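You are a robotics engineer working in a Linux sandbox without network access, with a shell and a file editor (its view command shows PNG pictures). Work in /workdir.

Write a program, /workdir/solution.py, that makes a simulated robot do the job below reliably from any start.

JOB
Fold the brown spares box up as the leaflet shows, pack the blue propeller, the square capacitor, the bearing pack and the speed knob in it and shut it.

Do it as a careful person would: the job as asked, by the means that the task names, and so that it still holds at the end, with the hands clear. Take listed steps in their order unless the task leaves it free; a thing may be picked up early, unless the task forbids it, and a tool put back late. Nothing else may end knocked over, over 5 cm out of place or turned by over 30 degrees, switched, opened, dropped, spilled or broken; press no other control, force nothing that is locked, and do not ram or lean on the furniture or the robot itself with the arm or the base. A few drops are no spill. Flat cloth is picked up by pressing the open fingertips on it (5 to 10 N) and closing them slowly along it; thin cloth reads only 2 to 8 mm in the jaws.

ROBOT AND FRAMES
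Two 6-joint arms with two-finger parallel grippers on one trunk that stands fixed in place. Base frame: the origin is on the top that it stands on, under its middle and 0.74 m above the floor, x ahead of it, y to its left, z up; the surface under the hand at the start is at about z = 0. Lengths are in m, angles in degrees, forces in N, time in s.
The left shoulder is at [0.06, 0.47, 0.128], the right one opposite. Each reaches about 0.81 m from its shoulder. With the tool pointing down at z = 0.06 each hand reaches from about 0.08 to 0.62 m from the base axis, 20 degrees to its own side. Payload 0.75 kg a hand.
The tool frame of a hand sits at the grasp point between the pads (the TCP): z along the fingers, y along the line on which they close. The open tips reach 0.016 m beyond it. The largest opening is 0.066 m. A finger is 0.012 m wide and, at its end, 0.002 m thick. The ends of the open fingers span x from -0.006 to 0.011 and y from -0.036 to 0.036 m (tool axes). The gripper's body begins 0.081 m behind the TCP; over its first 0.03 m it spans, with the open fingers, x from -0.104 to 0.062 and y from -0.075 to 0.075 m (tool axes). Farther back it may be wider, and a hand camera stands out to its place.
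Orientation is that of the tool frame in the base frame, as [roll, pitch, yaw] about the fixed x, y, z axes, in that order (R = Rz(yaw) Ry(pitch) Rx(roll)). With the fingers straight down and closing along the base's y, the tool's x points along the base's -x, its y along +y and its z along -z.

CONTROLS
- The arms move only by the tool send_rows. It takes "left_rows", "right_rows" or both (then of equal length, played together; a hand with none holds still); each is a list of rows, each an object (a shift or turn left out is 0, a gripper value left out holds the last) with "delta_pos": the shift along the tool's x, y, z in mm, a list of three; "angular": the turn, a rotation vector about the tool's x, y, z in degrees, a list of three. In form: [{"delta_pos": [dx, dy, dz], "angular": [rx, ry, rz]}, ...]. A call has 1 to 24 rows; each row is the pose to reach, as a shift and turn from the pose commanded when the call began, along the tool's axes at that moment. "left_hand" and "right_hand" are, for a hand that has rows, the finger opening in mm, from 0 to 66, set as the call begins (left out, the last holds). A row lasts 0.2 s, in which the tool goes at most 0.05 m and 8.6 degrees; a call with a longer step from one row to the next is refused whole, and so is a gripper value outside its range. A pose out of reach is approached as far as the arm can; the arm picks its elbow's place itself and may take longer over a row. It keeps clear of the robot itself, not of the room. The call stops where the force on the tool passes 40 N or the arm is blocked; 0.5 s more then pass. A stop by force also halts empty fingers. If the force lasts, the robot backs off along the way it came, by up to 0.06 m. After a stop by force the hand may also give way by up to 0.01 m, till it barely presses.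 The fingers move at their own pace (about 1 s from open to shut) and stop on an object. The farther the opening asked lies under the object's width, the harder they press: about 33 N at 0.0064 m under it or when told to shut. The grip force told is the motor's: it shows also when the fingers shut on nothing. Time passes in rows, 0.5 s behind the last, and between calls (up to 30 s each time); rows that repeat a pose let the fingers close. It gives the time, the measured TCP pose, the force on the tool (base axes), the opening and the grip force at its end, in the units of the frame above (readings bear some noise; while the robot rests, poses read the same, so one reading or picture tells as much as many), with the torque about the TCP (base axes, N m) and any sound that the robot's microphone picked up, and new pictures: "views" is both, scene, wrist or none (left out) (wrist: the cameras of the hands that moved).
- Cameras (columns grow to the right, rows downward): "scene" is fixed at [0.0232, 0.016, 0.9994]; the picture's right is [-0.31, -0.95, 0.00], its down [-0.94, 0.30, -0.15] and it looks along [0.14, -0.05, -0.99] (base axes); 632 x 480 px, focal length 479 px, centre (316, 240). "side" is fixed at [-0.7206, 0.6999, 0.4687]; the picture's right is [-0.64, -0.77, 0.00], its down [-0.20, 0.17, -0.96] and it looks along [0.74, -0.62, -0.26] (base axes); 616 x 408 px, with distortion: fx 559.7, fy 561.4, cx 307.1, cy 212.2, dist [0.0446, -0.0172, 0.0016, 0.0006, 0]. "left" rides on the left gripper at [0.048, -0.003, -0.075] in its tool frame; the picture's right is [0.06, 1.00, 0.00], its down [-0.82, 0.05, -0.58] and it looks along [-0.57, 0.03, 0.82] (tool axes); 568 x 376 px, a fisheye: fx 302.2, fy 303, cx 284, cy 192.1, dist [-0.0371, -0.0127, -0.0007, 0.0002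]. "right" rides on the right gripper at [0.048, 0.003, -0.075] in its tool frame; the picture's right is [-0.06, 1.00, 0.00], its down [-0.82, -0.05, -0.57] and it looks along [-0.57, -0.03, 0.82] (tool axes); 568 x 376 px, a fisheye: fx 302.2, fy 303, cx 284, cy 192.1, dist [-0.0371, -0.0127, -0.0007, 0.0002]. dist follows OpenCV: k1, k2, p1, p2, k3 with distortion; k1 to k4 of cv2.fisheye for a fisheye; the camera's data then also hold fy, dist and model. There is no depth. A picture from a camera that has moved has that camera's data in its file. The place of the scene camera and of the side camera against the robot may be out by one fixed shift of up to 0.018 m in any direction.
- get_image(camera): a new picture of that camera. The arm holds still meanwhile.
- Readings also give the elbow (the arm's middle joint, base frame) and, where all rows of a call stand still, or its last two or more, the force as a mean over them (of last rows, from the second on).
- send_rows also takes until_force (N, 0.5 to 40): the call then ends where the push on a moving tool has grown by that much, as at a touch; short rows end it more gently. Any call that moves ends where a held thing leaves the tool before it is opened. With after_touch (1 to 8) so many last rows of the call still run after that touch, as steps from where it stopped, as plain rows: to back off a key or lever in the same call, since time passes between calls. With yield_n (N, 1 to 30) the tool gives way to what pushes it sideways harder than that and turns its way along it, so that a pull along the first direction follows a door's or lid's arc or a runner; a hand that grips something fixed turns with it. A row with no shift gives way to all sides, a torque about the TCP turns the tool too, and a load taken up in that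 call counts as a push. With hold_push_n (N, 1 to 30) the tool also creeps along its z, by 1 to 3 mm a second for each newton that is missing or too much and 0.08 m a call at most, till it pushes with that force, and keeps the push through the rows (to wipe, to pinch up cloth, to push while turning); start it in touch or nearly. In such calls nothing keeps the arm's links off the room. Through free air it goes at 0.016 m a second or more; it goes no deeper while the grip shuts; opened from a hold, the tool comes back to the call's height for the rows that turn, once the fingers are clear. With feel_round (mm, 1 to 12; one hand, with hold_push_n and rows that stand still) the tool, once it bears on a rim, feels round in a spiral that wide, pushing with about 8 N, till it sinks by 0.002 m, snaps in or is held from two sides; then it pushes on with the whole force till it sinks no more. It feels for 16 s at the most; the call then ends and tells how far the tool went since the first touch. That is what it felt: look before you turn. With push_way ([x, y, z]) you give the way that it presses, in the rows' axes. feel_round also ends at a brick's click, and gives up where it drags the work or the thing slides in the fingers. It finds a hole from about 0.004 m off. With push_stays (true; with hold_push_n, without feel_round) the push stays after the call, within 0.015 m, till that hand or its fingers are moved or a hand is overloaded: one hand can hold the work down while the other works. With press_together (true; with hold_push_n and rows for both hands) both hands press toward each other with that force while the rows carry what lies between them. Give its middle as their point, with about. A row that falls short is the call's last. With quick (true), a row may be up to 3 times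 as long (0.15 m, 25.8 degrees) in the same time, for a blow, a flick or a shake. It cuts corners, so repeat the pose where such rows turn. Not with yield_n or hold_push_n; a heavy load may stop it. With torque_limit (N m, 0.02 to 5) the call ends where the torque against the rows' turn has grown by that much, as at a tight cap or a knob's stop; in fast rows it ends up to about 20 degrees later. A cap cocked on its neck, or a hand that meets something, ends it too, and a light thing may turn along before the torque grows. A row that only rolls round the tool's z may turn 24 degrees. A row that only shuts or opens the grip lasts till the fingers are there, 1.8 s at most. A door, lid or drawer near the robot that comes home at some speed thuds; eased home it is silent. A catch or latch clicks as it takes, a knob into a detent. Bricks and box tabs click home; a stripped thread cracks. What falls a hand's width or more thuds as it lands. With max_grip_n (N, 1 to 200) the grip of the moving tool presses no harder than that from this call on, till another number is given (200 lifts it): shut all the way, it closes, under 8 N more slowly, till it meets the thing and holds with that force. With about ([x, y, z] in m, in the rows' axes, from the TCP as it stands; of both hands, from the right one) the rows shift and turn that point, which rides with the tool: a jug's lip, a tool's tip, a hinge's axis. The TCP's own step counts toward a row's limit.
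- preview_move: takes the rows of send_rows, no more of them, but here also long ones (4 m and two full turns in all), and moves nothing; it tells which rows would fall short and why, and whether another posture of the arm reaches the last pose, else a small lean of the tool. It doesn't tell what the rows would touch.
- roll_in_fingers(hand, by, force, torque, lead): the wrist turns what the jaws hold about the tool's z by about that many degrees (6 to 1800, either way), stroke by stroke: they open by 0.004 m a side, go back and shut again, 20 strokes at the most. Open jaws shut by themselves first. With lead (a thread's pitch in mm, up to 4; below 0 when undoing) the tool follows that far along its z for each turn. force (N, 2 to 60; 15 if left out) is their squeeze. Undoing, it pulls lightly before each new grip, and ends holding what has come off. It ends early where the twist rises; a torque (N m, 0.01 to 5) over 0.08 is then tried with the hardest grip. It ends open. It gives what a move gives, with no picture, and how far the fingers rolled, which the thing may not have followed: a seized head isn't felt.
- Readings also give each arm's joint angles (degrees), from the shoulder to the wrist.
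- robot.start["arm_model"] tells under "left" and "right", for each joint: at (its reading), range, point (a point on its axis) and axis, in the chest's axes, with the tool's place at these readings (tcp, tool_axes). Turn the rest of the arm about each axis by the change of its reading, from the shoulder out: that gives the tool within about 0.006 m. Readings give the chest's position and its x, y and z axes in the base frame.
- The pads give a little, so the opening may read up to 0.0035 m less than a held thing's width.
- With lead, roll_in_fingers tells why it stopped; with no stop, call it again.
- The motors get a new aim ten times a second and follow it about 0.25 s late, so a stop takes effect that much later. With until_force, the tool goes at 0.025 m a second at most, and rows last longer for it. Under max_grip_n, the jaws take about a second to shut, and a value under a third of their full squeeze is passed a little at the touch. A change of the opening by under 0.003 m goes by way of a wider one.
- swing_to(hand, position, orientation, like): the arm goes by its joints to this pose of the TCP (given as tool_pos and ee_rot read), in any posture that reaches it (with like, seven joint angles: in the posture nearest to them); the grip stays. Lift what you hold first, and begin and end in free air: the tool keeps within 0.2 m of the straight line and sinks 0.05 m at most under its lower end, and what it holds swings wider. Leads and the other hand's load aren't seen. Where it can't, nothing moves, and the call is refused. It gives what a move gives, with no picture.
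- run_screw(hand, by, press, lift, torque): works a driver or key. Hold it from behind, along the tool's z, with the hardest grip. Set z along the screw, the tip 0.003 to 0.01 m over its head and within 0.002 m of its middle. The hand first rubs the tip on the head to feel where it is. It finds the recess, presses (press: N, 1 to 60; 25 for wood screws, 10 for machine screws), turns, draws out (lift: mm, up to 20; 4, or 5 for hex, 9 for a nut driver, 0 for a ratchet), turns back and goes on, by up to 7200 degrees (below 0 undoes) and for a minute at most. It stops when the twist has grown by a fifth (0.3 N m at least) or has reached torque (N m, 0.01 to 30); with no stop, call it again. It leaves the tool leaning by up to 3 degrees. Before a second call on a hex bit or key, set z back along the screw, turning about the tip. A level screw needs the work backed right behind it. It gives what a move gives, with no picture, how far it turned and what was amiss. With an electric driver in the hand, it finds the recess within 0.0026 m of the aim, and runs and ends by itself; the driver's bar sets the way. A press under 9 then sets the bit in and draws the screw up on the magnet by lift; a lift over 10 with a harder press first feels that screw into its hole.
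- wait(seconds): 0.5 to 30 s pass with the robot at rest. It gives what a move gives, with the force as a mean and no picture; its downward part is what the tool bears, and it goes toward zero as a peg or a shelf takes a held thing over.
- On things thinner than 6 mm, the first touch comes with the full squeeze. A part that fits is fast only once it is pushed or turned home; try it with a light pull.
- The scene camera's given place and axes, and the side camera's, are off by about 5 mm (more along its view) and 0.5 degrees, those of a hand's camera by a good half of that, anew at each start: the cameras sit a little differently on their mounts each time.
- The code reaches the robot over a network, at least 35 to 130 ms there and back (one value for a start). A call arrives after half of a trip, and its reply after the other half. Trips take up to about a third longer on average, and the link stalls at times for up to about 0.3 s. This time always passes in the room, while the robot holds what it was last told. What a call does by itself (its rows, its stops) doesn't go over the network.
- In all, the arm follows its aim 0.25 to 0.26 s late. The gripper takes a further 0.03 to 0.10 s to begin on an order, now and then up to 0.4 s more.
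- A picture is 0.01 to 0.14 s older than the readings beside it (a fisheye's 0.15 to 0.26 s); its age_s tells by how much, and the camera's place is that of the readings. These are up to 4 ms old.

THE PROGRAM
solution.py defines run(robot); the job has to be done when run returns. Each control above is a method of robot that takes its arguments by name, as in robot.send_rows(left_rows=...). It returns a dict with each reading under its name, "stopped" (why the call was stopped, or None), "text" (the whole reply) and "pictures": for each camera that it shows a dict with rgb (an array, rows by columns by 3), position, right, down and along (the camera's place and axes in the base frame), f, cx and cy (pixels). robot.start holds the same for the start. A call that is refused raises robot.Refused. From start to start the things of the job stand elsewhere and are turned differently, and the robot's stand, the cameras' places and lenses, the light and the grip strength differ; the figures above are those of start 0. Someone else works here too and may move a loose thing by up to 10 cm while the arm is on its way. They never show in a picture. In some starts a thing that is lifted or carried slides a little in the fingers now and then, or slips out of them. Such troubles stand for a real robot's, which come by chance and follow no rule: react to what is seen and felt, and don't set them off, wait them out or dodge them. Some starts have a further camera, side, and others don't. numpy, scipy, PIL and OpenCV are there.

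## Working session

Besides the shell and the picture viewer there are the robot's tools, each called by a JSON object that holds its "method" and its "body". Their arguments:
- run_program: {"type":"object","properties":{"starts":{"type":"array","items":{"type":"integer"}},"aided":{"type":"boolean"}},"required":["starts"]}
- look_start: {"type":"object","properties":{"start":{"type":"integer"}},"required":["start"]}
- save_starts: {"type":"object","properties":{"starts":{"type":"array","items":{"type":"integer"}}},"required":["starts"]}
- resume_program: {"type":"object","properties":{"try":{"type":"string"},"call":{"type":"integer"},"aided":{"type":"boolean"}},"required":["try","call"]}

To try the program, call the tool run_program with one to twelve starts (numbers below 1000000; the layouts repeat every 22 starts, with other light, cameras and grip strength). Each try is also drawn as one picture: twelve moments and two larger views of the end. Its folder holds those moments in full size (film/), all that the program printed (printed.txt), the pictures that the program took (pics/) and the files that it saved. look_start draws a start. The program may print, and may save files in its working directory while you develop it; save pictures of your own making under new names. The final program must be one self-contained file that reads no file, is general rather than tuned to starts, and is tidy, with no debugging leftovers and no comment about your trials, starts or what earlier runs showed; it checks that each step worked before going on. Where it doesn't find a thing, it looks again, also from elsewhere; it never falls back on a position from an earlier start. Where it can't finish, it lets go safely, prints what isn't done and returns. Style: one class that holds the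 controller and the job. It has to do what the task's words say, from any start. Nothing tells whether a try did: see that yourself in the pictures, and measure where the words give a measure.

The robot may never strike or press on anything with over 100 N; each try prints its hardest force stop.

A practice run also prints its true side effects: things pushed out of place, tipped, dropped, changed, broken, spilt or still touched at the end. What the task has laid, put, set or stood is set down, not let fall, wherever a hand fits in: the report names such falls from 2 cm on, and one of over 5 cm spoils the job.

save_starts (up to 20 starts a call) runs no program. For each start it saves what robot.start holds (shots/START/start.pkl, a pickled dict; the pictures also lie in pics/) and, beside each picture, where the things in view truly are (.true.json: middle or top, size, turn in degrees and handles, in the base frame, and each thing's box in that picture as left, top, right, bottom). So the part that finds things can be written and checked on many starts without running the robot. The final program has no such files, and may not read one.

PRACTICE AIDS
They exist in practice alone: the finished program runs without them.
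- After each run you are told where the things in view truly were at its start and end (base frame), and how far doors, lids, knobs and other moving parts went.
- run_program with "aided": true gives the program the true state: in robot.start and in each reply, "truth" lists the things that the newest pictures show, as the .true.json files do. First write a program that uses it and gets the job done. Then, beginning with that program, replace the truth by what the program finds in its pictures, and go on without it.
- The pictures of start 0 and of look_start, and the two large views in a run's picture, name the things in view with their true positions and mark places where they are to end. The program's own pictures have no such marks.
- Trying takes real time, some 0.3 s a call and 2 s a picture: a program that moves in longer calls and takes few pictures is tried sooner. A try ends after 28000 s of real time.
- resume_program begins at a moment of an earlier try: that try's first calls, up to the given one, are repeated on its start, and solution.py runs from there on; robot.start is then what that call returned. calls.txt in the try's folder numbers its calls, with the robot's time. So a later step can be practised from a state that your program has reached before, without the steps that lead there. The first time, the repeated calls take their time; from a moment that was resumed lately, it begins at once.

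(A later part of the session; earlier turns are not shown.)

```bash
cd /workdir && cat > tools/fin <<'EOF'
#!/usr/bin/env python3
# tools/fin BATCH : contents before shutting + last scene picture for each run -> view/a.png
import sys,glob,cv2,numpy as np,os
T=[]
for r in sorted(glob.glob(f'/workdir/runs/{sys.argv[1]}_*')):
    fs=sorted(glob.glob(r+'/pics/*.png'),key=lambda f:int(os.path.basename(f).split('_')[0]))
    a=cv2.resize(cv2.imread(fs[-7])[0:300,110:450],(272,240),interpolation=cv2.INTER_AREA)
    b=cv2.resize(cv2.imread(fs[-4])[0:300,110:450],(272,240),interpolation=cv2.INTER_AREA)
    t=np.hstack([a,b]);cv2.putText(t,r.split('start')[-1],(3,18),0,.7,(0,0,255),2);T.append(t)
while len(T)%3: T.append(0*T[0])
cv2.imwrite('/workdir/view/a.png',np.vstack([np.hstack(T[i:i+3]) for i in range(0,len(T),3)]))
EOF
chmod +x tools/fin; tools/fin 081; cp dev/main.py dev/main_v4.py
```

```text
(no output)
```

View /workdir/view/a.png

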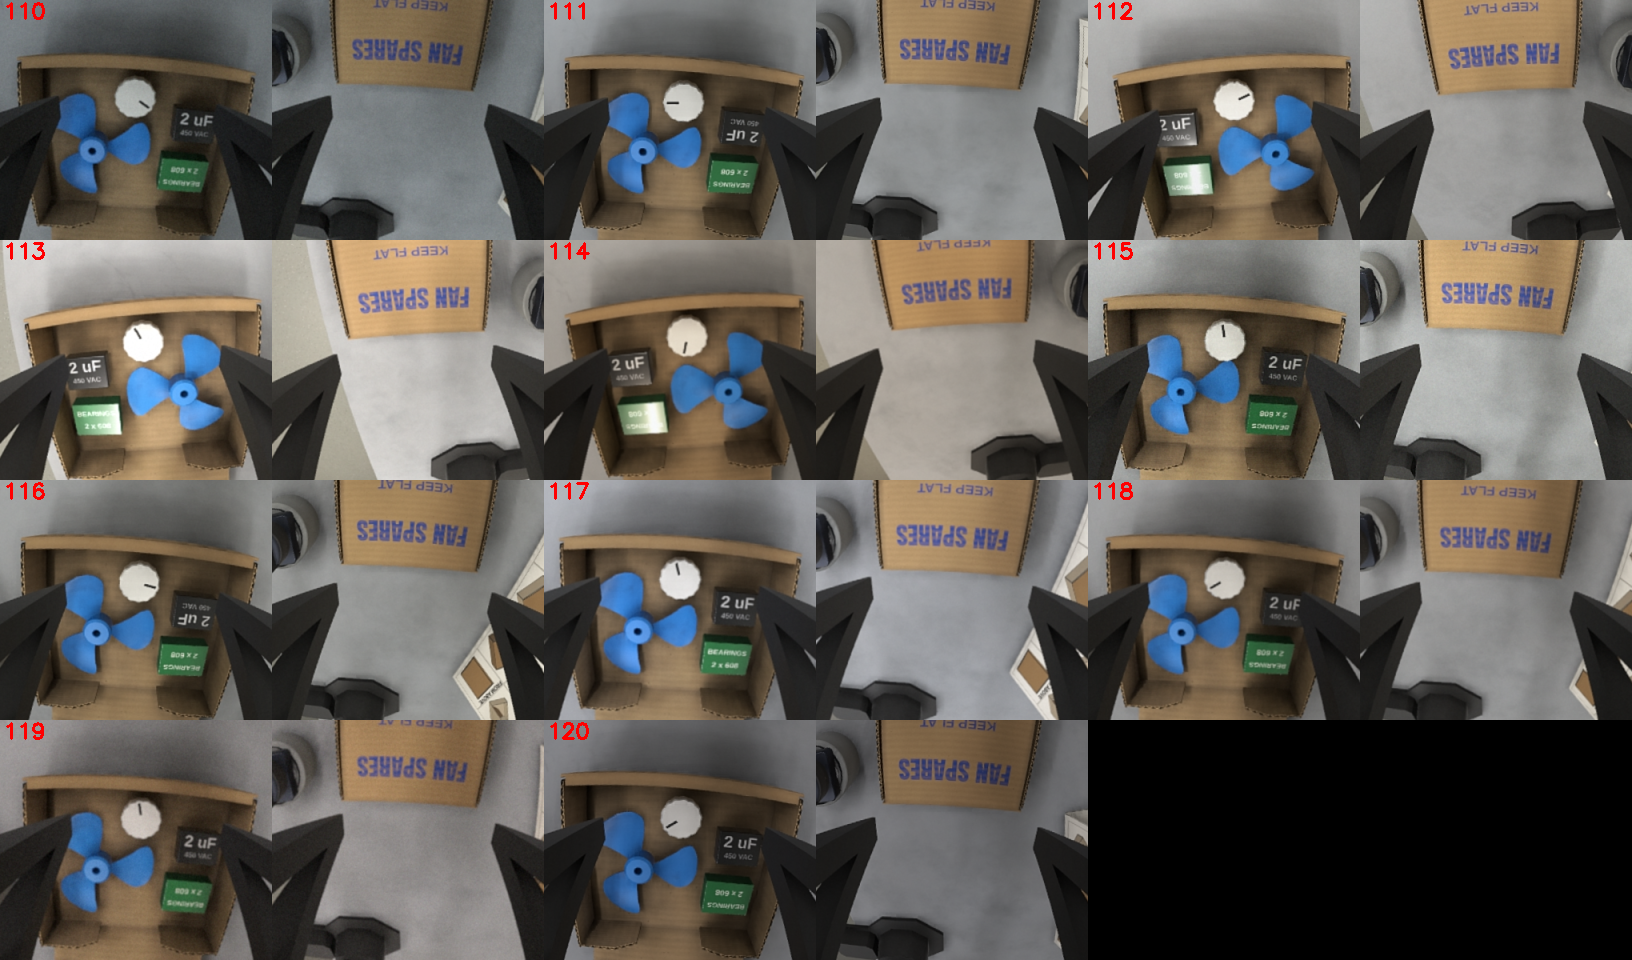

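```bash
cd /workdir && head -5 runs/081_start117/calls.txt; for r in 115 116 117 119; do echo "== $r"; ls runs/081_start$r/pics | grep png | sed 's/.png//' | tr '\n' ' ' | sed 's/_left/L/g;s/_right/R/g;s/_scene/s/g'; echo; done
```

```text
1 0.9 s swing_to
2 1.7 s swing_to
3 3.1 s send_rows
4 3.9 s swing_to
5 5.4 s send_rows
== 115
000L 000R 000s 000_side 008s 014s 018L 022L 025L 029L 033L 039R 043R 046R 050R 056L 060L 063L 067L 071L 075L 078L 094L 097L 101L 118L 122L 139L 142L 160L 164L 167L 170L 174L 178L 179s 199s 203L 204s 222s 226L 227s 233s 236L 239L 243L 246L 249L 252L 259R 262R 265R 269R 272R 275R 283L 284s 293L 294s 314L 315s 324L 325s 347L 348s 352L 353s 363L 364s 386L 387s 391L 392s 412L 413s 417L 418s 439L 440s 444L 445s 468L 469s 483L 484s 498L 499s 535L 536s 543L 544s 564R 565s 573L 574s 595R 596s 603R 604s 609L 610s 620L 621s 647R 648s 653L 654s 658L 659s 669L 670s 681R 682s 696R 697s 702L 703s 713L 714s 725R 726s 741R 742s 746R 747s 765L 766s 770L 771s 774L 777L 800L 805L 806s 809L 812L 834L 839L 840s 843L 846L 868L 873L 874s 877L 880L 902L 909L 910s 941L 942s 946R 947s 
== 116
000L 000R 000s 000_side 008s 014s 018L 021L 025L 029L 032L 038R 042R 046R 049R 056L 060L 063L 067L 071L 074L 078L 096L 099L 117L 120L 138L 142L 145L 149L 152L 157L 158s 178s 182L 183s 202s 206L 207s 213s 216L 219L 223L 226L 229L 233L 239R 242R 246R 249R 252R 255R 263L 264s 273L 274s 297L 298s 302L 303s 313L 314s 336L 337s 341L 342s 362L 363s 367L 368s 389L 390s 394L 395s 418L 419s 434L 435s 449L 450s 486L 487s 494L 495s 515R 516s 524L 525s 546R 547s 554R 555s 560L 561s 571L 572s 598R 599s 604L 605s 609L 610s 620L 621s 632R 633s 647R 648s 653L 654s 664L 665s 676R 677s 692R 693s 697R 698s 716L 717s 721L 722s 725L 728L 750L 755L 756s 759L 762L 784L 789L 790s 793L 796L 818L 823L 824s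 827L 830L 845L 846s 849L 852L 855L 858L 862L 865L 868L 871L 874L 877L 880L 883L 906L 913L 914s 945L 946s 950R 951s 
== 117
000L 000R 000s 000_side 008s 014s 018L 021L 025L 029L 033L 039R 043R 047R 050R 057L 061L 064L 068L 072L 075L 079L 094L 098L 101L 119L 122L 140L 143L 161L 164L 168L 171L 174L 179L 180s 200s 204L 205s 223s 227L 228s 234s 237L 240L 244L 247L 250L 253L 260R 263R 266R 270R 273R 276R 284L 285s 294L 295s 317L 318s 322L 323s 333L 334s 356L 357s 361L 362s 382L 383s 387L 388s 409L 410s 414L 415s 438L 439s 454L 455s 469L 470s 506L 507s 514L 515s 535R 536s 544L 545s 566R 567s 574R 575s 580L 581s 591L 592s 618R 619s 624L 625s 629L 630s 640L 641s 652R 653s 667R 668s 673L 674s 684L 685s 696R 697s 712R 713s 717R 718s 736L 737s 741L 742s 745L 748L 770L 775L 776s 779L 782L 804L 809L 810s 813L 816L 819L 836L 837s 840L 843L 865L 870L 871s 874L 877L 899L 906L 907s 938L 939s 943R 944s 
== 119
000L 000R 000s 000_side 008s 014s 018L 021L 025L 029L 032L 038R 042R 046R 049R 056L 060L 063L 067L 071L 074L 078L 096L 099L 117L 120L 138L 141L 159L 163L 166L 169L 173L 177L 178s 198s 202L 203s 221s 225L 226s 232s 235L 238L 242L 245L 248L 251L 258R 261R 264R 268R 271R 274R 282L 283s 292L 293s 315L 316s 320L 321s 331L 332s 354L 355s 359L 360s 380L 381s 385L 386s 407L 408s 412L 413s 436L 437s 451L 452s 466L 467s 504L 505s 512L 513s 533R 534s 542L 543s 564R 565s 572R 573s 578L 579s 589L 590s 616R 617s 622L 623s 627L 628s 638L 639s 650R 651s 665R 666s 671L 672s 682L 683s 694R 695s 710R 711s 715R 716s 734L 735s 739L 740s 743L 746L 768L 773L 774s 777L 780L 802L 807L 808s 811L 814L 836L 841L 842s 845L 848L 863L 864s 867L 870L 873L 876L 893L 894s 897L 900L 922L 929L 930s 961L 962s 966R 967s 
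```

{"method": "run_program", "body": {"starts": [121,122,123,124,125,126,127,128,129,130,131]}}

```text
start 121: the program ran to its end; ended at 1405 s after 864 calls; force stops 0; side effects: none; picture: runs/082_start121/film.png
truly, at the start (base frame, m): brown spares box middle [0.189, 0.066, 0.002], turned -38.0 degrees; blue propeller middle [0.007, -0.21, 0.01], turned 46.0 degrees; brown spares box inside top [0.19, 0.068, 0.003], turned -38.0 degrees; square capacitor middle [0.274, -0.307, 0.009], turned 167.0 degrees; bearing pack middle [0.151, -0.254, 0.009], turned -52.0 degrees; speed knob middle [0.28, -0.168, 0.009], turned 155.0 degrees; brown spares box right side middle [0.277, -0.001, 0.002], turned to 0.0 degrees (shut 90.0, open 0.0); brown spares box right back ear middle [0.34, 0.08, 0.002], turned to 0.0 degrees (shut 90.0, open 0.0); brown spares box right front ear middle [0.213, -0.084, 0.002], turned to -0.0 degrees (shut 90.0, open 0.0); brown spares box back wall middle [0.252, 0.148, 0.002], turned to -0.0 degrees (shut 90.0, open 0.0); brown spares box front wall middle [0.126, -0.015, 0.002], turned to -0.0 degrees (shut 90.0, open 0.0); brown spares box wall top middle [0.11, -0.037, 0.002], turned to -0.0 degrees (shut 90.0, open 0.0); brown spares box right lid wing middle [0.394, 0.167, 0.002], turned to 0.0 degrees (shut 90.0, open 0.0); brown spares box inner wall middle [0.093, -0.058, 0.002], turned to 0.0 degrees (shut 90.0, open 0.0); brown spares box lid middle [0.312, 0.226, 0.002], turned to 0.0 degrees (shut 90.0, open 0.0); brown spares box left side middle [0.102, 0.134, 0.002], turned to 0.0 degrees (shut 90.0, open 0.0)
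truly, at the end (base frame, m): brown spares box middle [0.184, -0.028, 0.002], turned 2.0 degrees; blue propeller middle [0.156, -0.028, 0.013], turned -4.0 degrees; brown spares box inside top [0.184, -0.026, 0.003], turned 2.0 degrees; square capacitor middle [0.237, -0.052, 0.012], turned 0.0 degrees; bearing pack middle [0.232, -0.003, 0.012], turned -178.0 degrees; speed knob middle [0.186, -0.072, 0.012], turned 170.0 degrees; brown spares box wall top middle [0.187, -0.104, 0.05], turned to 90.0 degrees (shut 90.0, open 0.0); brown spares box right front ear middle [0.244, -0.102, 0.026], turned to 89.6 degrees (shut 90.0, open 0.0); brown spares box front wall middle [0.187, -0.107, 0.026], turned to 89.4 degrees (shut 90.0, open 0.0); brown spares box inner wall middle [0.186, -0.1, 0.026], turned to 89.2 degrees (shut 90.0, open 0.0); brown spares box lid flap middle [0.186, -0.096, 0.023], turned to 85.0 degrees (shut 90.0, open 0.0); brown spares box left front ear middle [0.129, -0.105, 0.026], turned to 89.6 degrees (shut 90.0, open 0.0); brown spares box right back ear middle [0.242, 0.049, 0.026], turned to 91.8 degrees (shut 90.0, open 0.0); brown spares box back wall middle [0.182, 0.052, 0.026], turned to 87.8 degrees (shut 90.0, open 0.0)
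truly, parts that move: brown spares box right side turns from 90 (shut) to 0 (open) degrees: 0 at the start, 0 to 139.4 on the way, 89.8 at the end; brown spares box right back ear turns from 90 (shut) to 0 (open) degrees: 0 at the start, -10.1 to 157.6 on the way, 91.8 at the end; brown spares box right front ear turns from 90 (shut) to 0 (open) degrees: -0 at the start, -10.1 to 158.5 on the way, 89.6 at the end; brown spares box back wall turns from 90 (shut) to 0 (open) degrees: -0 at the start, -0.6 to 90.7 on the way, 87.8 at the end; brown spares box front wall turns from 90 (shut) to 0 (open) degrees: -0 at the start, -0.1 to 90.4 on the way, 89.4 at the end; brown spares box wall top turns from 90 (shut) to 0 (open) degrees: -0 at the start, -0.2 to 97.9 on the way, 90 at the end; brown spares box right lid wing turns from 90 (shut) to 0 (open) degrees: 0 at the start, 0 to 153.3 on the way, 90.9 at the end; brown spares box inner wall turns from 90 (shut) to 0 (open) degrees: 0 at the start, 0 to 110.3 on the way, 89.2 at the end

start 122: the program ran to its end; ended at 1457 s after 906 calls; force stops 0; side effects: none; picture: runs/082_start122/film.png
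truly, at the start (base frame, m): brown spares box middle [0.237, 0.032, 0.002], turned -20.0 degrees; blue propeller middle [0.298, -0.312, 0.01], turned -142.0 degrees; brown spares box inside top [0.237, 0.034, 0.003], turned -20.0 degrees; square capacitor middle [0.099, -0.192, 0.009], turned -141.0 degrees; bearing pack middle [0.175, -0.362, 0.009], turned -109.0 degrees; speed knob middle [0.016, -0.231, 0.009], turned 165.0 degrees; brown spares box lid flap middle [0.337, 0.31, 0.002], turned to 0.0 degrees (shut 90.0, open 0.0); brown spares box lid middle [0.305, 0.222, 0.002], turned to 0.0 degrees (shut 90.0, open 0.0); brown spares box right lid wing middle [0.401, 0.19, 0.002], turned to 0.0 degrees (shut 90.0, open 0.0); brown spares box left lid wing middle [0.212, 0.259, 0.002], turned to 0.0 degrees (shut 90.0, open 0.0); brown spares box right front ear middle [0.305, -0.104, 0.002], turned to -0.0 degrees (shut 90.0, open 0.0); brown spares box inner wall middle [0.183, -0.116, 0.002], turned to 0.0 degrees (shut 90.0, open 0.0); brown spares box wall top middle [0.192, -0.09, 0.002], turned to -0.0 degrees (shut 90.0, open 0.0); brown spares box back wall middle [0.272, 0.13, 0.002], turned to -0.0 degrees (shut 90.0, open 0.0)
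truly, at the end (base frame, m): brown spares box middle [0.185, -0.038, 0.002], turned 1.0 degrees; blue propeller middle [0.152, -0.031, 0.013], turned 114.0 degrees; brown spares box inside top [0.185, -0.037, 0.003], turned 1.0 degrees; square capacitor middle [0.24, -0.06, 0.012], turned -179.0 degrees; bearing pack middle [0.235, -0.011, 0.012], turned -178.0 degrees; speed knob middle [0.188, -0.082, 0.012], turned 167.0 degrees; brown spares box wall top middle [0.187, -0.114, 0.05], turned to 90.5 degrees (shut 90.0, open 0.0); brown spares box right front ear middle [0.244, -0.113, 0.026], turned to 89.6 degrees (shut 90.0, open 0.0); brown spares box front wall middle [0.187, -0.118, 0.026], turned to 89.4 degrees (shut 90.0, open 0.0); brown spares box inner wall middle [0.187, -0.11, 0.026], turned to 88.6 degrees (shut 90.0, open 0.0); brown spares box lid flap middle [0.187, -0.106, 0.023], turned to 85.0 degrees (shut 90.0, open 0.0); brown spares box left front ear middle [0.13, -0.115, 0.026], turned to 89.6 degrees (shut 90.0, open 0.0); brown spares box right back ear middle [0.243, 0.038, 0.026], turned to 91.9 degrees (shut 90.0, open 0.0); brown spares box back wall middle [0.184, 0.042, 0.026], turned to 87.8 degrees (shut 90.0, open 0.0)
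truly, parts that move: brown spares box lid flap turns from 90 (shut) to 0 (open) degrees: 0 at the start, -17 to 127.7 on the way, 85 at the end; brown spares box lid turns from 90 (shut) to 0 (open) degrees: 0 at the start, -2.4 to 94.7 on the way, 94.7 at the end; brown spares box right lid wing turns from 90 (shut) to 0 (open) degrees: 0 at the start, -0.3 to 153.6 on the way, 91.1 at the end; brown spares box left lid wing turns from 90 (shut) to 0 (open) degrees: 0 at the start, 0 to 153.9 on the way, 91.3 at the end; brown spares box right front ear turns from 90 (shut) to 0 (open) degrees: -0 at the start, -9.5 to 158.5 on the way, 89.6 at the end; brown spares box inner wall turns from 90 (shut) to 0 (open) degrees: 0 at the start, 0 to 109 on the way, 88.6 at the end; brown spares box wall top turns from 90 (shut) to 0 (open) degrees: -0 at the start, -0.3 to 99 on the way, 90.5 at the end; brown spares box back wall turns from 90 (shut) to 0 (open) degrees: -0 at the start, -0.5 to 90.7 on the way, 87.8 at the end
Trying again, because the square capacitor is not between the fingers.
Trying again, because stopped in row 10 (right hand): the held thing left the tool; the commanded pose is now the measured one.

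start 123: the program ran to its end; ended at 1453 s after 903 calls; force stops 0; side effects: none; picture: runs/082_start123/film.png
truly, at the start (base frame, m): brown spares box middle [0.219, 0.039, 0.002], turned 157.0 degrees; blue propeller middle [0.309, 0.235, 0.01], turned 41.0 degrees; brown spares box inside top [0.218, 0.037, 0.003], turned 157.0 degrees; square capacitor middle [0.184, 0.387, 0.009], turned 117.0 degrees; bearing pack middle [0.12, 0.253, 0.009], turned -4.0 degrees; speed knob middle [0.002, 0.269, 0.009], turned 91.0 degrees; brown spares box inner wall middle [0.28, 0.184, 0.002], turned to -0.0 degrees (shut 90.0, open 0.0); brown spares box left lid wing middle [0.232, -0.188, 0.002], turned to 0.0 degrees (shut 90.0, open 0.0); brown spares box wall top middle [0.27, 0.159, 0.002], turned to -0.0 degrees (shut 90.0, open 0.0); brown spares box right front ear middle [0.158, 0.179, 0.002], turned to -0.0 degrees (shut 90.0, open 0.0); brown spares box front wall middle [0.259, 0.134, 0.002], turned to -0.0 degrees (shut 90.0, open 0.0); marker pen middle [0.53, 0.45, 0.009], turned -78.0 degrees; brown spares box lid flap middle [0.104, -0.232, 0.002], turned to 0.0 degrees (shut 90.0, open 0.0); desk calendar middle [0.61, 0.31, 0.065], turned -98.0 degrees; leaflet middle [0.518, -0.069, 0.133], turned -86.0 degrees; brown spares box left front ear middle [0.362, 0.093, 0.002], turned to -0.0 degrees (shut 90.0, open 0.0)
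truly, at the end (base frame, m): brown spares box middle [0.185, 0.032, 0.002], turned 178.0 degrees; blue propeller middle [0.152, 0.033, 0.013], turned 113.0 degrees; brown spares box inside top [0.185, 0.031, 0.003], turned 178.0 degrees; square capacitor middle [0.238, 0.053, 0.012], turned 177.0 degrees; bearing pack middle [0.235, 0.004, 0.012], turned -2.0 degrees; speed knob middle [0.189, 0.075, 0.012], turned 89.0 degrees; marker pen middle [0.53, 0.45, 0.009], turned -78.0 degrees; brown spares box wall top middle [0.187, 0.108, 0.05], turned to 90.7 degrees (shut 90.0, open 0.0); brown spares box left front ear middle [0.245, 0.106, 0.026], turned to 89.6 degrees (shut 90.0, open 0.0); brown spares box front wall middle [0.188, 0.112, 0.026], turned to 89.4 degrees (shut 90.0, open 0.0); brown spares box inner wall middle [0.187, 0.104, 0.026], turned to 88.4 degrees (shut 90.0, open 0.0); brown spares box lid flap middle [0.187, 0.1, 0.024], turned to 85.3 degrees (shut 90.0, open 0.0); desk calendar middle [0.61, 0.31, 0.065], turned -98.0 degrees; brown spares box right front ear middle [0.13, 0.11, 0.026], turned to 89.6 degrees (shut 90.0, open 0.0); brown spares box left back ear middle [0.243, -0.044, 0.026], turned to 91.5 degrees (shut 90.0, open 0.0); brown spares box back wall middle [0.183, -0.048, 0.026], turned to 87.7 degrees (shut 90.0, open 0.0)
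truly, parts that move: brown spares box inner wall turns from 90 (shut) to 0 (open) degrees: -0 at the start, -0 to 109.7 on the way, 88.4 at the end; brown spares box left lid wing turns from 90 (shut) to 0 (open) degrees: 0 at the start, -0.3 to 152.8 on the way, 90.6 at the end; brown spares box wall top turns from 90 (shut) to 0 (open) degrees: -0 at the start, -0.3 to 98.9 on the way, 90.7 at the end; brown spares box right front ear turns from 90 (shut) to 0 (open) degrees: -0 at the start, -11.4 to 158.6 on the way, 89.6 at the end; brown spares box front wall turns from 90 (shut) to 0 (open) degrees: -0 at the start, -0.1 to 90.7 on the way, 89.4 at the end; brown spares box lid flap turns from 90 (shut) to 0 (open) degrees: 0 at the start, -16.8 to 130.6 on the way, 85.3 at the end; brown spares box left front ear turns from 90 (shut) to 0 (open) degrees: -0 at the start, -9.7 to 159 on the way, 89.6 at the end; brown spares box right side turns from 90 (shut) to 0 (open) degrees: 0 at the start, 0 to 140 on the way, 89.8 at the end
Trying again, because the square capacitor has moved.

start 124: the program ran to its end; ended at 161 s after 118 calls; force stops 0; side effects: none; picture: runs/082_start124/film.png
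truly, at the start (base frame, m): brown spares box middle [0.164, 0.018, 0.002], turned 0.0 degrees; blue propeller middle [0.086, -0.275, 0.01], turned -154.0 degrees; brown spares box inside top [0.164, 0.019, 0.003], turned 0.0 degrees; square capacitor middle [0.224, -0.311, 0.009], turned 24.0 degrees; bearing pack middle [0.316, -0.22, 0.009], turned -132.0 degrees; speed knob middle [0.283, -0.428, 0.009], turned -167.0 degrees; brown spares box lid flap middle [0.165, 0.313, 0.002], turned to 0.0 degrees (shut 90.0, open 0.0); brown spares box right lid wing middle [0.265, 0.222, 0.002], turned to 0.0 degrees (shut 90.0, open 0.0); brown spares box lid middle [0.165, 0.219, 0.002], turned to 0.0 degrees (shut 90.0, open 0.0); brown spares box inner wall middle [0.163, -0.14, 0.002], turned to 0.0 degrees (shut 90.0, open 0.0); brown spares box right front ear middle [0.274, -0.088, 0.002], turned to -0.0 degrees (shut 90.0, open 0.0); brown spares box right back ear middle [0.275, 0.12, 0.002], turned to 0.0 degrees (shut 90.0, open 0.0); brown spares box wall top middle [0.163, -0.113, 0.002], turned to -0.0 degrees (shut 90.0, open 0.0); brown spares box front wall middle [0.163, -0.085, 0.002], turned to -0.0 degrees (shut 90.0, open 0.0)
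truly, at the end (base frame, m): brown spares box middle [0.164, 0.018, 0.002], turned 0.0 degrees; blue propeller middle [0.086, -0.275, 0.01], turned -154.0 degrees; brown spares box inside top [0.164, 0.019, 0.003], turned 0.0 degrees; square capacitor middle [0.224, -0.311, 0.009], turned 24.0 degrees; bearing pack middle [0.316, -0.22, 0.009], turned -132.0 degrees; speed knob middle [0.283, -0.428, 0.009], turned -167.0 degrees; brown spares box inner wall middle [0.163, -0.14, 0.002], turned to 0.0 degrees (shut 90.0, open 0.0); brown spares box wall top middle [0.163, -0.113, 0.002], turned to -0.0 degrees (shut 90.0, open 0.0); brown spares box left front ear middle [0.053, -0.087, 0.002], turned to -0.0 degrees (shut 90.0, open 0.0); brown spares box front wall middle [0.163, -0.085, 0.002], turned to -0.0 degrees (shut 90.0, open 0.0); brown spares box right front ear middle [0.274, -0.088, 0.002], turned to -0.0 degrees (shut 90.0, open 0.0); brown spares box left side middle [0.053, 0.018, 0.002], turned to 0.0 degrees (shut 90.0, open 0.0); marker pen middle [-0.18, -0.45, 0.009], turned 102.0 degrees; desk calendar middle [-0.26, -0.31, 0.065], turned 82.0 degrees; brown spares box right side middle [0.274, 0.017, 0.002], turned to 0.0 degrees (shut 90.0, open 0.0); brown spares box lid flap middle [0.165, 0.313, 0.002], turned to 0.0 degrees (shut 90.0, open 0.0)
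truly, parts that move: brown spares box lid flap turns from 90 (shut) to 0 (open) degrees: 0 at the start, 0 to 0 on the way, 0 at the end; brown spares box right lid wing turns from 90 (shut) to 0 (open) degrees: 0 at the start, 0 to 0 on the way, 0 at the end; brown spares box lid turns from 90 (shut) to 0 (open) degrees: 0 at the start, 0 to 0 on the way, 0 at the end; brown spares box inner wall turns from 90 (shut) to 0 (open) degrees: 0 at the start, 0 to 0 on the way, 0 at the end; brown spares box right front ear turns from 90 (shut) to 0 (open) degrees: -0 at the start, -0 to -0 on the way, -0 at the end; brown spares box right back ear turns from 90 (shut) to 0 (open) degrees: 0 at the start, 0 to 0 on the way, 0 at the end; brown spares box wall top turns from 90 (shut) to 0 (open) degrees: -0 at the start, -0 to -0 on the way, -0 at the end; brown spares box front wall turns from 90 (shut) to 0 (open) degrees: -0 at the start, -0 to -0 on the way, -0 at the end
Trying again, because there is no room to put the blue propeller aside.
Trying again, because there is no room to put the blue propeller aside.
Trying again, because there is no room to put the blue propeller aside.
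Trying again, because there is no room to put the blue propeller aside.
Trying again, because there is no room to put the blue propeller aside.
Trying again, because there is no room to put the blue propeller aside.
Stopped, because the blue propeller could not be put aside. Not done: make room for it; slide it between the arms; fold the sides up; fold the front ears in; fold the front wall up; roll the inner wall in; fold the back ears in; fold the back wall up; fold the wings in; fold the flap in; pack the spares; shut the lid; take the hands away.

start 125: the program ran to its end; ended at 1387 s after 857 calls; force stops 0; side effects: none; picture: runs/082_start125/film.png
truly, at the start (base frame, m): brown spares box middle [0.169, 0.018, 0.002], turned 166.0 degrees; blue propeller middle [0.237, 0.228, 0.01], turned -94.0 degrees; brown spares box inside top [0.169, 0.016, 0.003], turned 166.0 degrees; square capacitor middle [0.368, 0.314, 0.009], turned -68.0 degrees; bearing pack middle [0.109, 0.307, 0.009], turned 100.0 degrees; speed knob middle [0.403, 0.221, 0.009], turned 118.0 degrees; leaflet middle [0.467, -0.189, 0.133], turned -97.0 degrees; marker pen middle [0.53, 0.4, 0.009], turned -78.0 degrees; desk calendar middle [0.61, 0.26, 0.065], turned -98.0 degrees; brown spares box left lid wing middle [0.219, -0.204, 0.002], turned to 0.0 degrees (shut 90.0, open 0.0); brown spares box lid flap middle [0.1, -0.268, 0.002], turned to 0.0 degrees (shut 90.0, open 0.0); brown spares box inner wall middle [0.206, 0.171, 0.002], turned to -0.0 degrees (shut 90.0, open 0.0); brown spares box wall top middle [0.2, 0.145, 0.002], turned to -0.0 degrees (shut 90.0, open 0.0); brown spares box left back ear middle [0.252, -0.108, 0.002],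 turned to 0.0 degrees (shut 90.0, open 0.0); brown spares box left front ear middle [0.301, 0.094, 0.002], turned to -0.0 degrees (shut 90.0, open 0.0); brown spares box lid middle [0.122, -0.178, 0.002], turned to 0.0 degrees (shut 90.0, open 0.0)
truly, at the end (base frame, m): brown spares box middle [0.184, 0.033, 0.002], turned 179.0 degrees; blue propeller middle [0.155, 0.028, 0.013], turned -2.0 degrees; brown spares box inside top [0.184, 0.031, 0.003], turned 179.0 degrees; square capacitor middle [0.237, 0.055, 0.012], turned -1.0 degrees; bearing pack middle [0.236, 0.005, 0.012], turned 179.0 degrees; speed knob middle [0.186, 0.075, 0.012], turned 106.0 degrees; leaflet middle [0.467, -0.189, 0.133], turned -97.0 degrees; marker pen middle [0.53, 0.4, 0.009], turned -78.0 degrees; brown spares box wall top middle [0.185, 0.109, 0.05], turned to 91.1 degrees (shut 90.0, open 0.0); brown spares box left front ear middle [0.243, 0.108, 0.026], turned to 89.6 degrees (shut 90.0, open 0.0); brown spares box front wall middle [0.185, 0.112, 0.026], turned to 89.4 degrees (shut 90.0, open 0.0); brown spares box inner wall middle [0.185, 0.105, 0.026], turned to 88.0 degrees (shut 90.0, open 0.0); brown spares box lid flap middle [0.185, 0.1, 0.023], turned to 85.1 degrees (shut 90.0, open 0.0); desk calendar middle [0.61, 0.26, 0.065], turned -98.0 degrees; brown spares box left back ear middle [0.243, -0.043, 0.026], turned to 92.2 degrees (shut 90.0, open 0.0); brown spares box back wall middle [0.183, -0.047, 0.026], turned to 87.9 degrees (shut 90.0, open 0.0)
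truly, parts that move: brown spares box left lid wing turns from 90 (shut) to 0 (open) degrees: 0 at the start, -0.5 to 152.5 on the way, 90.4 at the end; brown spares box lid flap turns from 90 (shut) to 0 (open) degrees: 0 at the start, -16.8 to 131.6 on the way, 85.1 at the end; brown spares box inner wall turns from 90 (shut) to 0 (open) degrees: -0 at the start, -0 to 110.9 on the way, 88 at the end; brown spares box wall top turns from 90 (shut) to 0 (open) degrees: -0 at the start, -0.2 to 98.9 on the way, 91.1 at the end; brown spares box left back ear turns from 90 (shut) to 0 (open) degrees: 0 at the start, -10.8 to 156 on the way, 92.2 at the end; brown spares box left front ear turns from 90 (shut) to 0 (open) degrees: -0 at the start, -10.8 to 159 on the way, 89.6 at the end; brown spares box lid turns from 90 (shut) to 0 (open) degrees: 0 at the start, -1 to 94.6 on the way, 94.6 at the end; brown spares box front wall turns from 90 (shut) to 0 (open) degrees: -0 at the start, -0.1 to 90.7 on the way, 89.4 at the end

start 126: the program ran to its end; ended at 1688 s after 1071 calls; force stops 0; side effects: none; picture: runs/082_start126/film.png
truly, at the start (base frame, m): brown spares box middle [0.221, 0.089, 0.002], turned 26.0 degrees; blue propeller middle [0.028, -0.161, 0.01], turned -81.0 degrees; brown spares box inside top [0.22, 0.091, 0.003], turned 26.0 degrees; square capacitor middle [0.136, -0.086, 0.009], turned 145.0 degrees; bearing pack middle [0.288, -0.227, 0.009], turned -33.0 degrees; speed knob middle [0.154, -0.274, 0.009], turned -125.0 degrees; brown spares box front wall middle [0.267, -0.004, 0.002], turned to -0.0 degrees (shut 90.0, open 0.0); brown spares box wall top middle [0.279, -0.028, 0.002], turned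 to -0.0 degrees (shut 90.0, open 0.0); brown spares box inner wall middle [0.291, -0.052, 0.002], turned to 0.0 degrees (shut 90.0, open 0.0); brown spares box right front ear middle [0.366, 0.044, 0.002], turned to -0.0 degrees (shut 90.0, open 0.0); brown spares box left front ear middle [0.168, -0.054, 0.002], turned to -0.0 degrees (shut 90.0, open 0.0); brown spares box right side middle [0.32, 0.138, 0.002], turned to 0.0 degrees (shut 90.0, open 0.0); brown spares box left side middle [0.122, 0.04, 0.002], turned to 0.0 degrees (shut 90.0, open 0.0); brown spares box back wall middle [0.175, 0.182, 0.002], turned to -0.0 degrees (shut 90.0, open 0.0); brown spares box right back ear middle [0.275, 0.23, 0.002], turned to 0.0 degrees (shut 90.0, open 0.0); brown spares box left back ear middle [0.076, 0.132, 0.002], turned to 0.0 degrees (shut 90.0, open 0.0)
truly, at the end (base frame, m): brown spares box middle [0.187, -0.032, 0.002], turned 1.0 degrees; blue propeller middle [0.153, -0.031, 0.013], turned -123.0 degrees; brown spares box inside top [0.187, -0.03, 0.003], turned 1.0 degrees; square capacitor middle [0.239, -0.054, 0.012], turned 2.0 degrees; bearing pack middle [0.236, -0.006, 0.012], turned -180.0 degrees; speed knob middle [0.189, -0.074, 0.012], turned -125.0 degrees; brown spares box wall top middle [0.187, -0.108, 0.05], turned to 90.8 degrees (shut 90.0, open 0.0); brown spares box right front ear middle [0.245, -0.107, 0.026], turned to 89.6 degrees (shut 90.0, open 0.0); brown spares box front wall middle [0.187, -0.111, 0.026], turned to 89.4 degrees (shut 90.0, open 0.0); brown spares box inner wall middle [0.187, -0.104, 0.026], turned to 88.3 degrees (shut 90.0, open 0.0); brown spares box lid flap middle [0.187, -0.099, 0.024],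 turned to 84.9 degrees (shut 90.0, open 0.0); brown spares box left front ear middle [0.13, -0.108, 0.026], turned to 89.6 degrees (shut 90.0, open 0.0); brown spares box right back ear middle [0.246, 0.044, 0.026], turned to 90.2 degrees (shut 90.0, open 0.0); brown spares box back wall middle [0.186, 0.048, 0.026], turned to 87.6 degrees (shut 90.0, open 0.0)
truly, parts that move: brown spares box front wall turns from 90 (shut) to 0 (open) degrees: -0 at the start, -0.2 to 90.6 on the way, 89.4 at the end; brown spares box wall top turns from 90 (shut) to 0 (open) degrees: -0 at the start, -0.2 to 98.1 on the way, 90.8 at the end; brown spares box inner wall turns from 90 (shut) to 0 (open) degrees: 0 at the start, 0 to 109 on the way, 88.3 at the end; brown spares box right front ear turns from 90 (shut) to 0 (open) degrees: -0 at the start, -6.9 to 158.3 on the way, 89.6 at the end; brown spares box left front ear turns from 90 (shut) to 0 (open) degrees: -0 at the start, -9 to 158.3 on the way, 89.6 at the end; brown spares box right side turns from 90 (shut) to 0 (open) degrees: 0 at the start, 0 to 137.9 on the way, 89.7 at the end; brown spares box left side turns from 90 (shut) to 0 (open) degrees: 0 at the start, 0 to 138.9 on the way, 89.8 at the end; brown spares box back wall turns from 90 (shut) to 0 (open) degrees: -0 at the start, -0.4 to 90.7 on the way, 87.6 at the end
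Trying again, because stopped in row 6 (right hand): the held thing left the tool; the commanded pose is now the measured one.
Trying again, because stopped in row 7 (right hand): the held thing left the tool; the commanded pose is now the measured one.
Trying again, because stopped in row 9 (right hand): the held thing left the tool; the commanded pose is now the measured one.
Trying again, because stopped in row 6 (right hand): the held thing left the tool; the commanded pose is now the measured one.
Trying again, because stopped in row 7 (right hand): the held thing left the tool; the commanded pose is now the measured one.
Trying again, because stopped in row 8 (right hand): the held thing left the tool; the commanded pose is now the measured one.
Trying again, because the speed knob is not between the fingers.

start 127: the program ran to its end; ended at 1434 s after 892 calls; force stops 0; side effects: none; picture: runs/082_start127/film.png
truly, at the start (base frame, m): brown spares box middle [0.211, -0.104, 0.002], turned 172.0 degrees; blue propeller middle [0.131, 0.176, 0.01], turned -124.0 degrees; brown spares box inside top [0.211, -0.106, 0.003], turned 172.0 degrees; square capacitor middle [0.067, 0.334, 0.009], turned 177.0 degrees; bearing pack middle [0.029, 0.096, 0.009], turned -82.0 degrees; speed knob middle [0.234, 0.317, 0.009], turned 130.0 degrees; brown spares box left lid wing middle [0.283, -0.32, 0.002], turned to 0.0 degrees (shut 90.0, open 0.0); marker pen middle [0.48, 0.35, 0.009], turned -78.0 degrees; brown spares box lid flap middle [0.172, -0.397, 0.002], turned to 0.0 degrees (shut 90.0, open 0.0); brown spares box left back ear middle [0.307, -0.221, 0.002], turned to 0.0 degrees (shut 90.0, open 0.0); brown spares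 box lid middle [0.184, -0.304, 0.002], turned to 0.0 degrees (shut 90.0, open 0.0); leaflet middle [0.491, -0.162, 0.133], turned -87.0 degrees; brown spares box back wall middle [0.197, -0.207, 0.002], turned to -0.0 degrees (shut 90.0, open 0.0); desk calendar middle [0.56, 0.21, 0.065], turned -98.0 degrees; brown spares box right lid wing middle [0.084, -0.294, 0.002], turned to 0.0 degrees (shut 90.0, open 0.0); brown spares box left side middle [0.321, -0.119, 0.002], turned to 0.0 degrees (shut 90.0, open 0.0)
truly, at the end (base frame, m): brown spares box middle [0.178, 0.027, 0.002], turned 177.0 degrees; blue propeller middle [0.151, 0.024, 0.013], turned -11.0 degrees; brown spares box inside top [0.178, 0.026, 0.003], turned 177.0 degrees; square capacitor middle [0.235, 0.049, 0.012], turned -4.0 degrees; bearing pack middle [0.229, 0.0, 0.012], turned 178.0 degrees; marker pen middle [0.48, 0.35, 0.009], turned -78.0 degrees; brown spares box wall top middle [0.182, 0.103, 0.05], turned to 91.1 degrees (shut 90.0, open 0.0); leaflet middle [0.491, -0.162, 0.133], turned -87.0 degrees; brown spares box left front ear middle [0.239, 0.101, 0.026], turned to 89.6 degrees (shut 90.0, open 0.0); brown spares box front wall middle [0.182, 0.107, 0.026], turned to 89.4 degrees (shut 90.0, open 0.0); brown spares box inner wall middle [0.181, 0.1, 0.026], turned to 88.1 degrees (shut 90.0, open 0.0); brown spares box lid flap middle [0.181, 0.095, 0.023], turned to 84.7 degrees (shut 90.0, open 0.0); desk calendar middle [0.56, 0.21, 0.065], turned -98.0 degrees; brown spares box right front ear middle [0.124, 0.106, 0.026], turned to 89.6 degrees (shut 90.0, open 0.0); brown spares box left back ear middle [0.234, -0.051, 0.026], turned to 90.2 degrees (shut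 90.0, open 0.0); brown spares box back wall middle [0.175, -0.053, 0.026], turned to 87.6 degrees (shut 90.0, open 0.0)
truly, parts that move: brown spares box left lid wing turns from 90 (shut) to 0 (open) degrees: 0 at the start, -0.5 to 154.2 on the way, 91.3 at the end; brown spares box lid flap turns from 90 (shut) to 0 (open) degrees: 0 at the start, -17.2 to 131.2 on the way, 84.7 at the end; brown spares box left back ear turns from 90 (shut) to 0 (open) degrees: 0 at the start, -8.5 to 158.3 on the way, 90.2 at the end; brown spares box lid turns from 90 (shut) to 0 (open) degrees: 0 at the start, -3 to 95 on the way, 94.9 at the end; brown spares box back wall turns from 90 (shut) to 0 (open) degrees: -0 at the start, -1.4 to 90.7 on the way, 87.6 at the end; brown spares box right lid wing turns from 90 (shut) to 0 (open) degrees: 0 at the start, 0 to 152.9 on the way, 90.8 at the end; brown spares box left side turns from 90 (shut) to 0 (open) degrees: 0 at the start, 0 to 138.7 on the way, 89.7 at the end; brown spares box right back ear turns from 90 (shut) to 0 (open) degrees: 0 at the start, -12.1 to 159 on the way, 90.2 at the end
Trying again, because stopped in row 10 (left hand): the held thing left the tool; the commanded pose is now the measured one.

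start 128: the program ran to its end; ended at 1425 s after 870 calls; force stops 0; side effects: none; picture: runs/082_start128/film.png
truly, at the start (base frame, m): brown spares box middle [0.197, -0.14, 0.002], turned -176.0 degrees; blue propeller middle [0.22, 0.189, 0.01], turned -61.0 degrees; brown spares box inside top [0.197, -0.142, 0.003], turned -176.0 degrees; square capacitor middle [0.107, 0.121, 0.009], turned 43.0 degrees; bearing pack middle [0.068, 0.35, 0.009], turned -5.0 degrees; speed knob middle [0.335, 0.11, 0.009], turned 97.0 degrees; brown spares box left front ear middle [0.299, -0.027, 0.002], turned to -0.0 degrees (shut 90.0, open 0.0); brown spares box left side middle [0.308, -0.132, 0.002], turned to 0.0 degrees (shut 90.0, open 0.0); brown spares box front wall middle [0.189, -0.037, 0.002], turned to -0.0 degrees (shut 90.0, open 0.0); brown spares box wall top middle [0.187, -0.01, 0.002], turned to -0.0 degrees (shut 90.0, open 0.0); brown spares box inner wall middle [0.185, 0.017, 0.002], turned to 0.0 degrees (shut 90.0, open 0.0); leaflet middle [0.442, -0.191, 0.133], turned -86.0 degrees; brown spares box left back ear middle [0.315, -0.234, 0.002], turned to 0.0 degrees (shut 90.0, open 0.0); brown spares box right front ear middle [0.079, -0.044, 0.002], turned to -0.0 degrees (shut 90.0, open 0.0); brown spares box back wall middle [0.205, -0.243, 0.002], turned to -0.0 degrees (shut 90.0, open 0.0); brown spares box right side middle [0.087, -0.149, 0.002], turned to 0.0 degrees (shut 90.0, open 0.0)
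truly, at the end (base frame, m): brown spares box middle [0.183, 0.028, 0.002], turned 178.0 degrees; blue propeller middle [0.154, 0.021, 0.013], turned -2.0 degrees; brown spares box inside top [0.183, 0.026, 0.003], turned 178.0 degrees; square capacitor middle [0.238, 0.048, 0.012], turned 179.0 degrees; bearing pack middle [0.235, 0.0, 0.012], turned -1.0 degrees; speed knob middle [0.187, 0.072, 0.012], turned 96.0 degrees; leaflet middle [0.442, -0.191, 0.133], turned -86.0 degrees; marker pen middle [0.53, 0.4, 0.009], turned -78.0 degrees; brown spares box wall top middle [0.186, 0.104, 0.049], turned to 91.2 degrees (shut 90.0, open 0.0); brown spares box left front ear middle [0.243, 0.102, 0.026], turned to 89.6 degrees (shut 90.0, open 0.0); brown spares box front wall middle [0.186, 0.107, 0.026], turned to 89.4 degrees (shut 90.0, open 0.0); brown spares box inner wall middle [0.186, 0.1, 0.026], turned to 87.9 degrees (shut 90.0, open 0.0); brown spares box lid flap middle [0.186, 0.096, 0.023], turned to 84.9 degrees (shut 90.0, open 0.0); desk calendar middle [0.61, 0.26, 0.065], turned -98.0 degrees; brown spares box left back ear middle [0.241, -0.049, 0.026], turned to 90.8 degrees (shut 90.0, open 0.0); brown spares box back wall middle [0.181, -0.052, 0.026], turned to 87.7 degrees (shut 90.0, open 0.0)
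truly, parts that move: brown spares box left front ear turns from 90 (shut) to 0 (open) degrees: -0 at the start, -11.1 to 158.9 on the way, 89.6 at the end; brown spares box left side turns from 90 (shut) to 0 (open) degrees: 0 at the start, 0 to 139.9 on the way, 89.7 at the end; brown spares box front wall turns from 90 (shut) to 0 (open) degrees: -0 at the start, -0.1 to 90.6 on the way, 89.4 at the end; brown spares box wall top turns from 90 (shut) to 0 (open) degrees: -0 at the start, -0.1 to 98.8 on the way, 91.2 at the end; brown spares box inner wall turns from 90 (shut) to 0 (open) degrees: 0 at the start, 0 to 111 on the way, 87.9 at the end; brown spares box left back ear turns from 90 (shut) to 0 (open) degrees: 0 at the start, -11.1 to 154.3 on the way, 90.8 at the end; brown spares box right front ear turns from 90 (shut) to 0 (open) degrees: -0 at the start, -11.4 to 158.5 on the way, 89.6 at the end; brown spares box back wall turns from 90 (shut) to 0 (open) degrees: -0 at the start, -0.6 to 90.7 on the way, 87.7 at the end

start 129: the program ran to its end; ended at 1456 s after 880 calls; force stops 0; side effects: none; picture: runs/082_start129/film.png
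truly, at the start (base frame, m): brown spares box middle [0.171, -0.1, 0.002], turned 157.0 degrees; blue propeller middle [0.342, 0.261, 0.01], turned 103.0 degrees; brown spares box inside top [0.171, -0.101, 0.003], turned 157.0 degrees; square capacitor middle [0.369, 0.151, 0.009], turned -81.0 degrees; bearing pack middle [0.066, 0.211, 0.009], turned -20.0 degrees; speed knob middle [0.152, 0.255, 0.009], turned 121.0 degrees; brown spares box left front ear middle [0.315, -0.047, 0.002], turned to -0.0 degrees (shut 90.0, open 0.0); brown spares box wall top middle [0.224, 0.02, 0.002], turned to -0.0 degrees (shut 90.0, open 0.0); brown spares box inner wall middle [0.234, 0.045, 0.002], turned to 0.0 degrees (shut 90.0, open 0.0); brown spares box front wall middle [0.213, -0.005, 0.002], turned to -0.0 degrees (shut 90.0, open 0.0); leaflet middle [0.461, -0.124, 0.133], turned -97.0 degrees; brown spares box left side middle [0.273, -0.144, 0.002], turned to 0.0 degrees (shut 90.0, open 0.0); brown spares box right front ear middle [0.112, 0.041, 0.002], turned to -0.0 degrees (shut 90.0, open 0.0); brown spares box right side middle [0.07, -0.055, 0.002], turned to 0.0 degrees (shut 90.0, open 0.0); brown spares box left back ear middle [0.232, -0.238, 0.002], turned to 0.0 degrees (shut 90.0, open 0.0); brown spares box back wall middle [0.13, -0.194, 0.002], turned to -0.0 degrees (shut 90.0, open 0.0)
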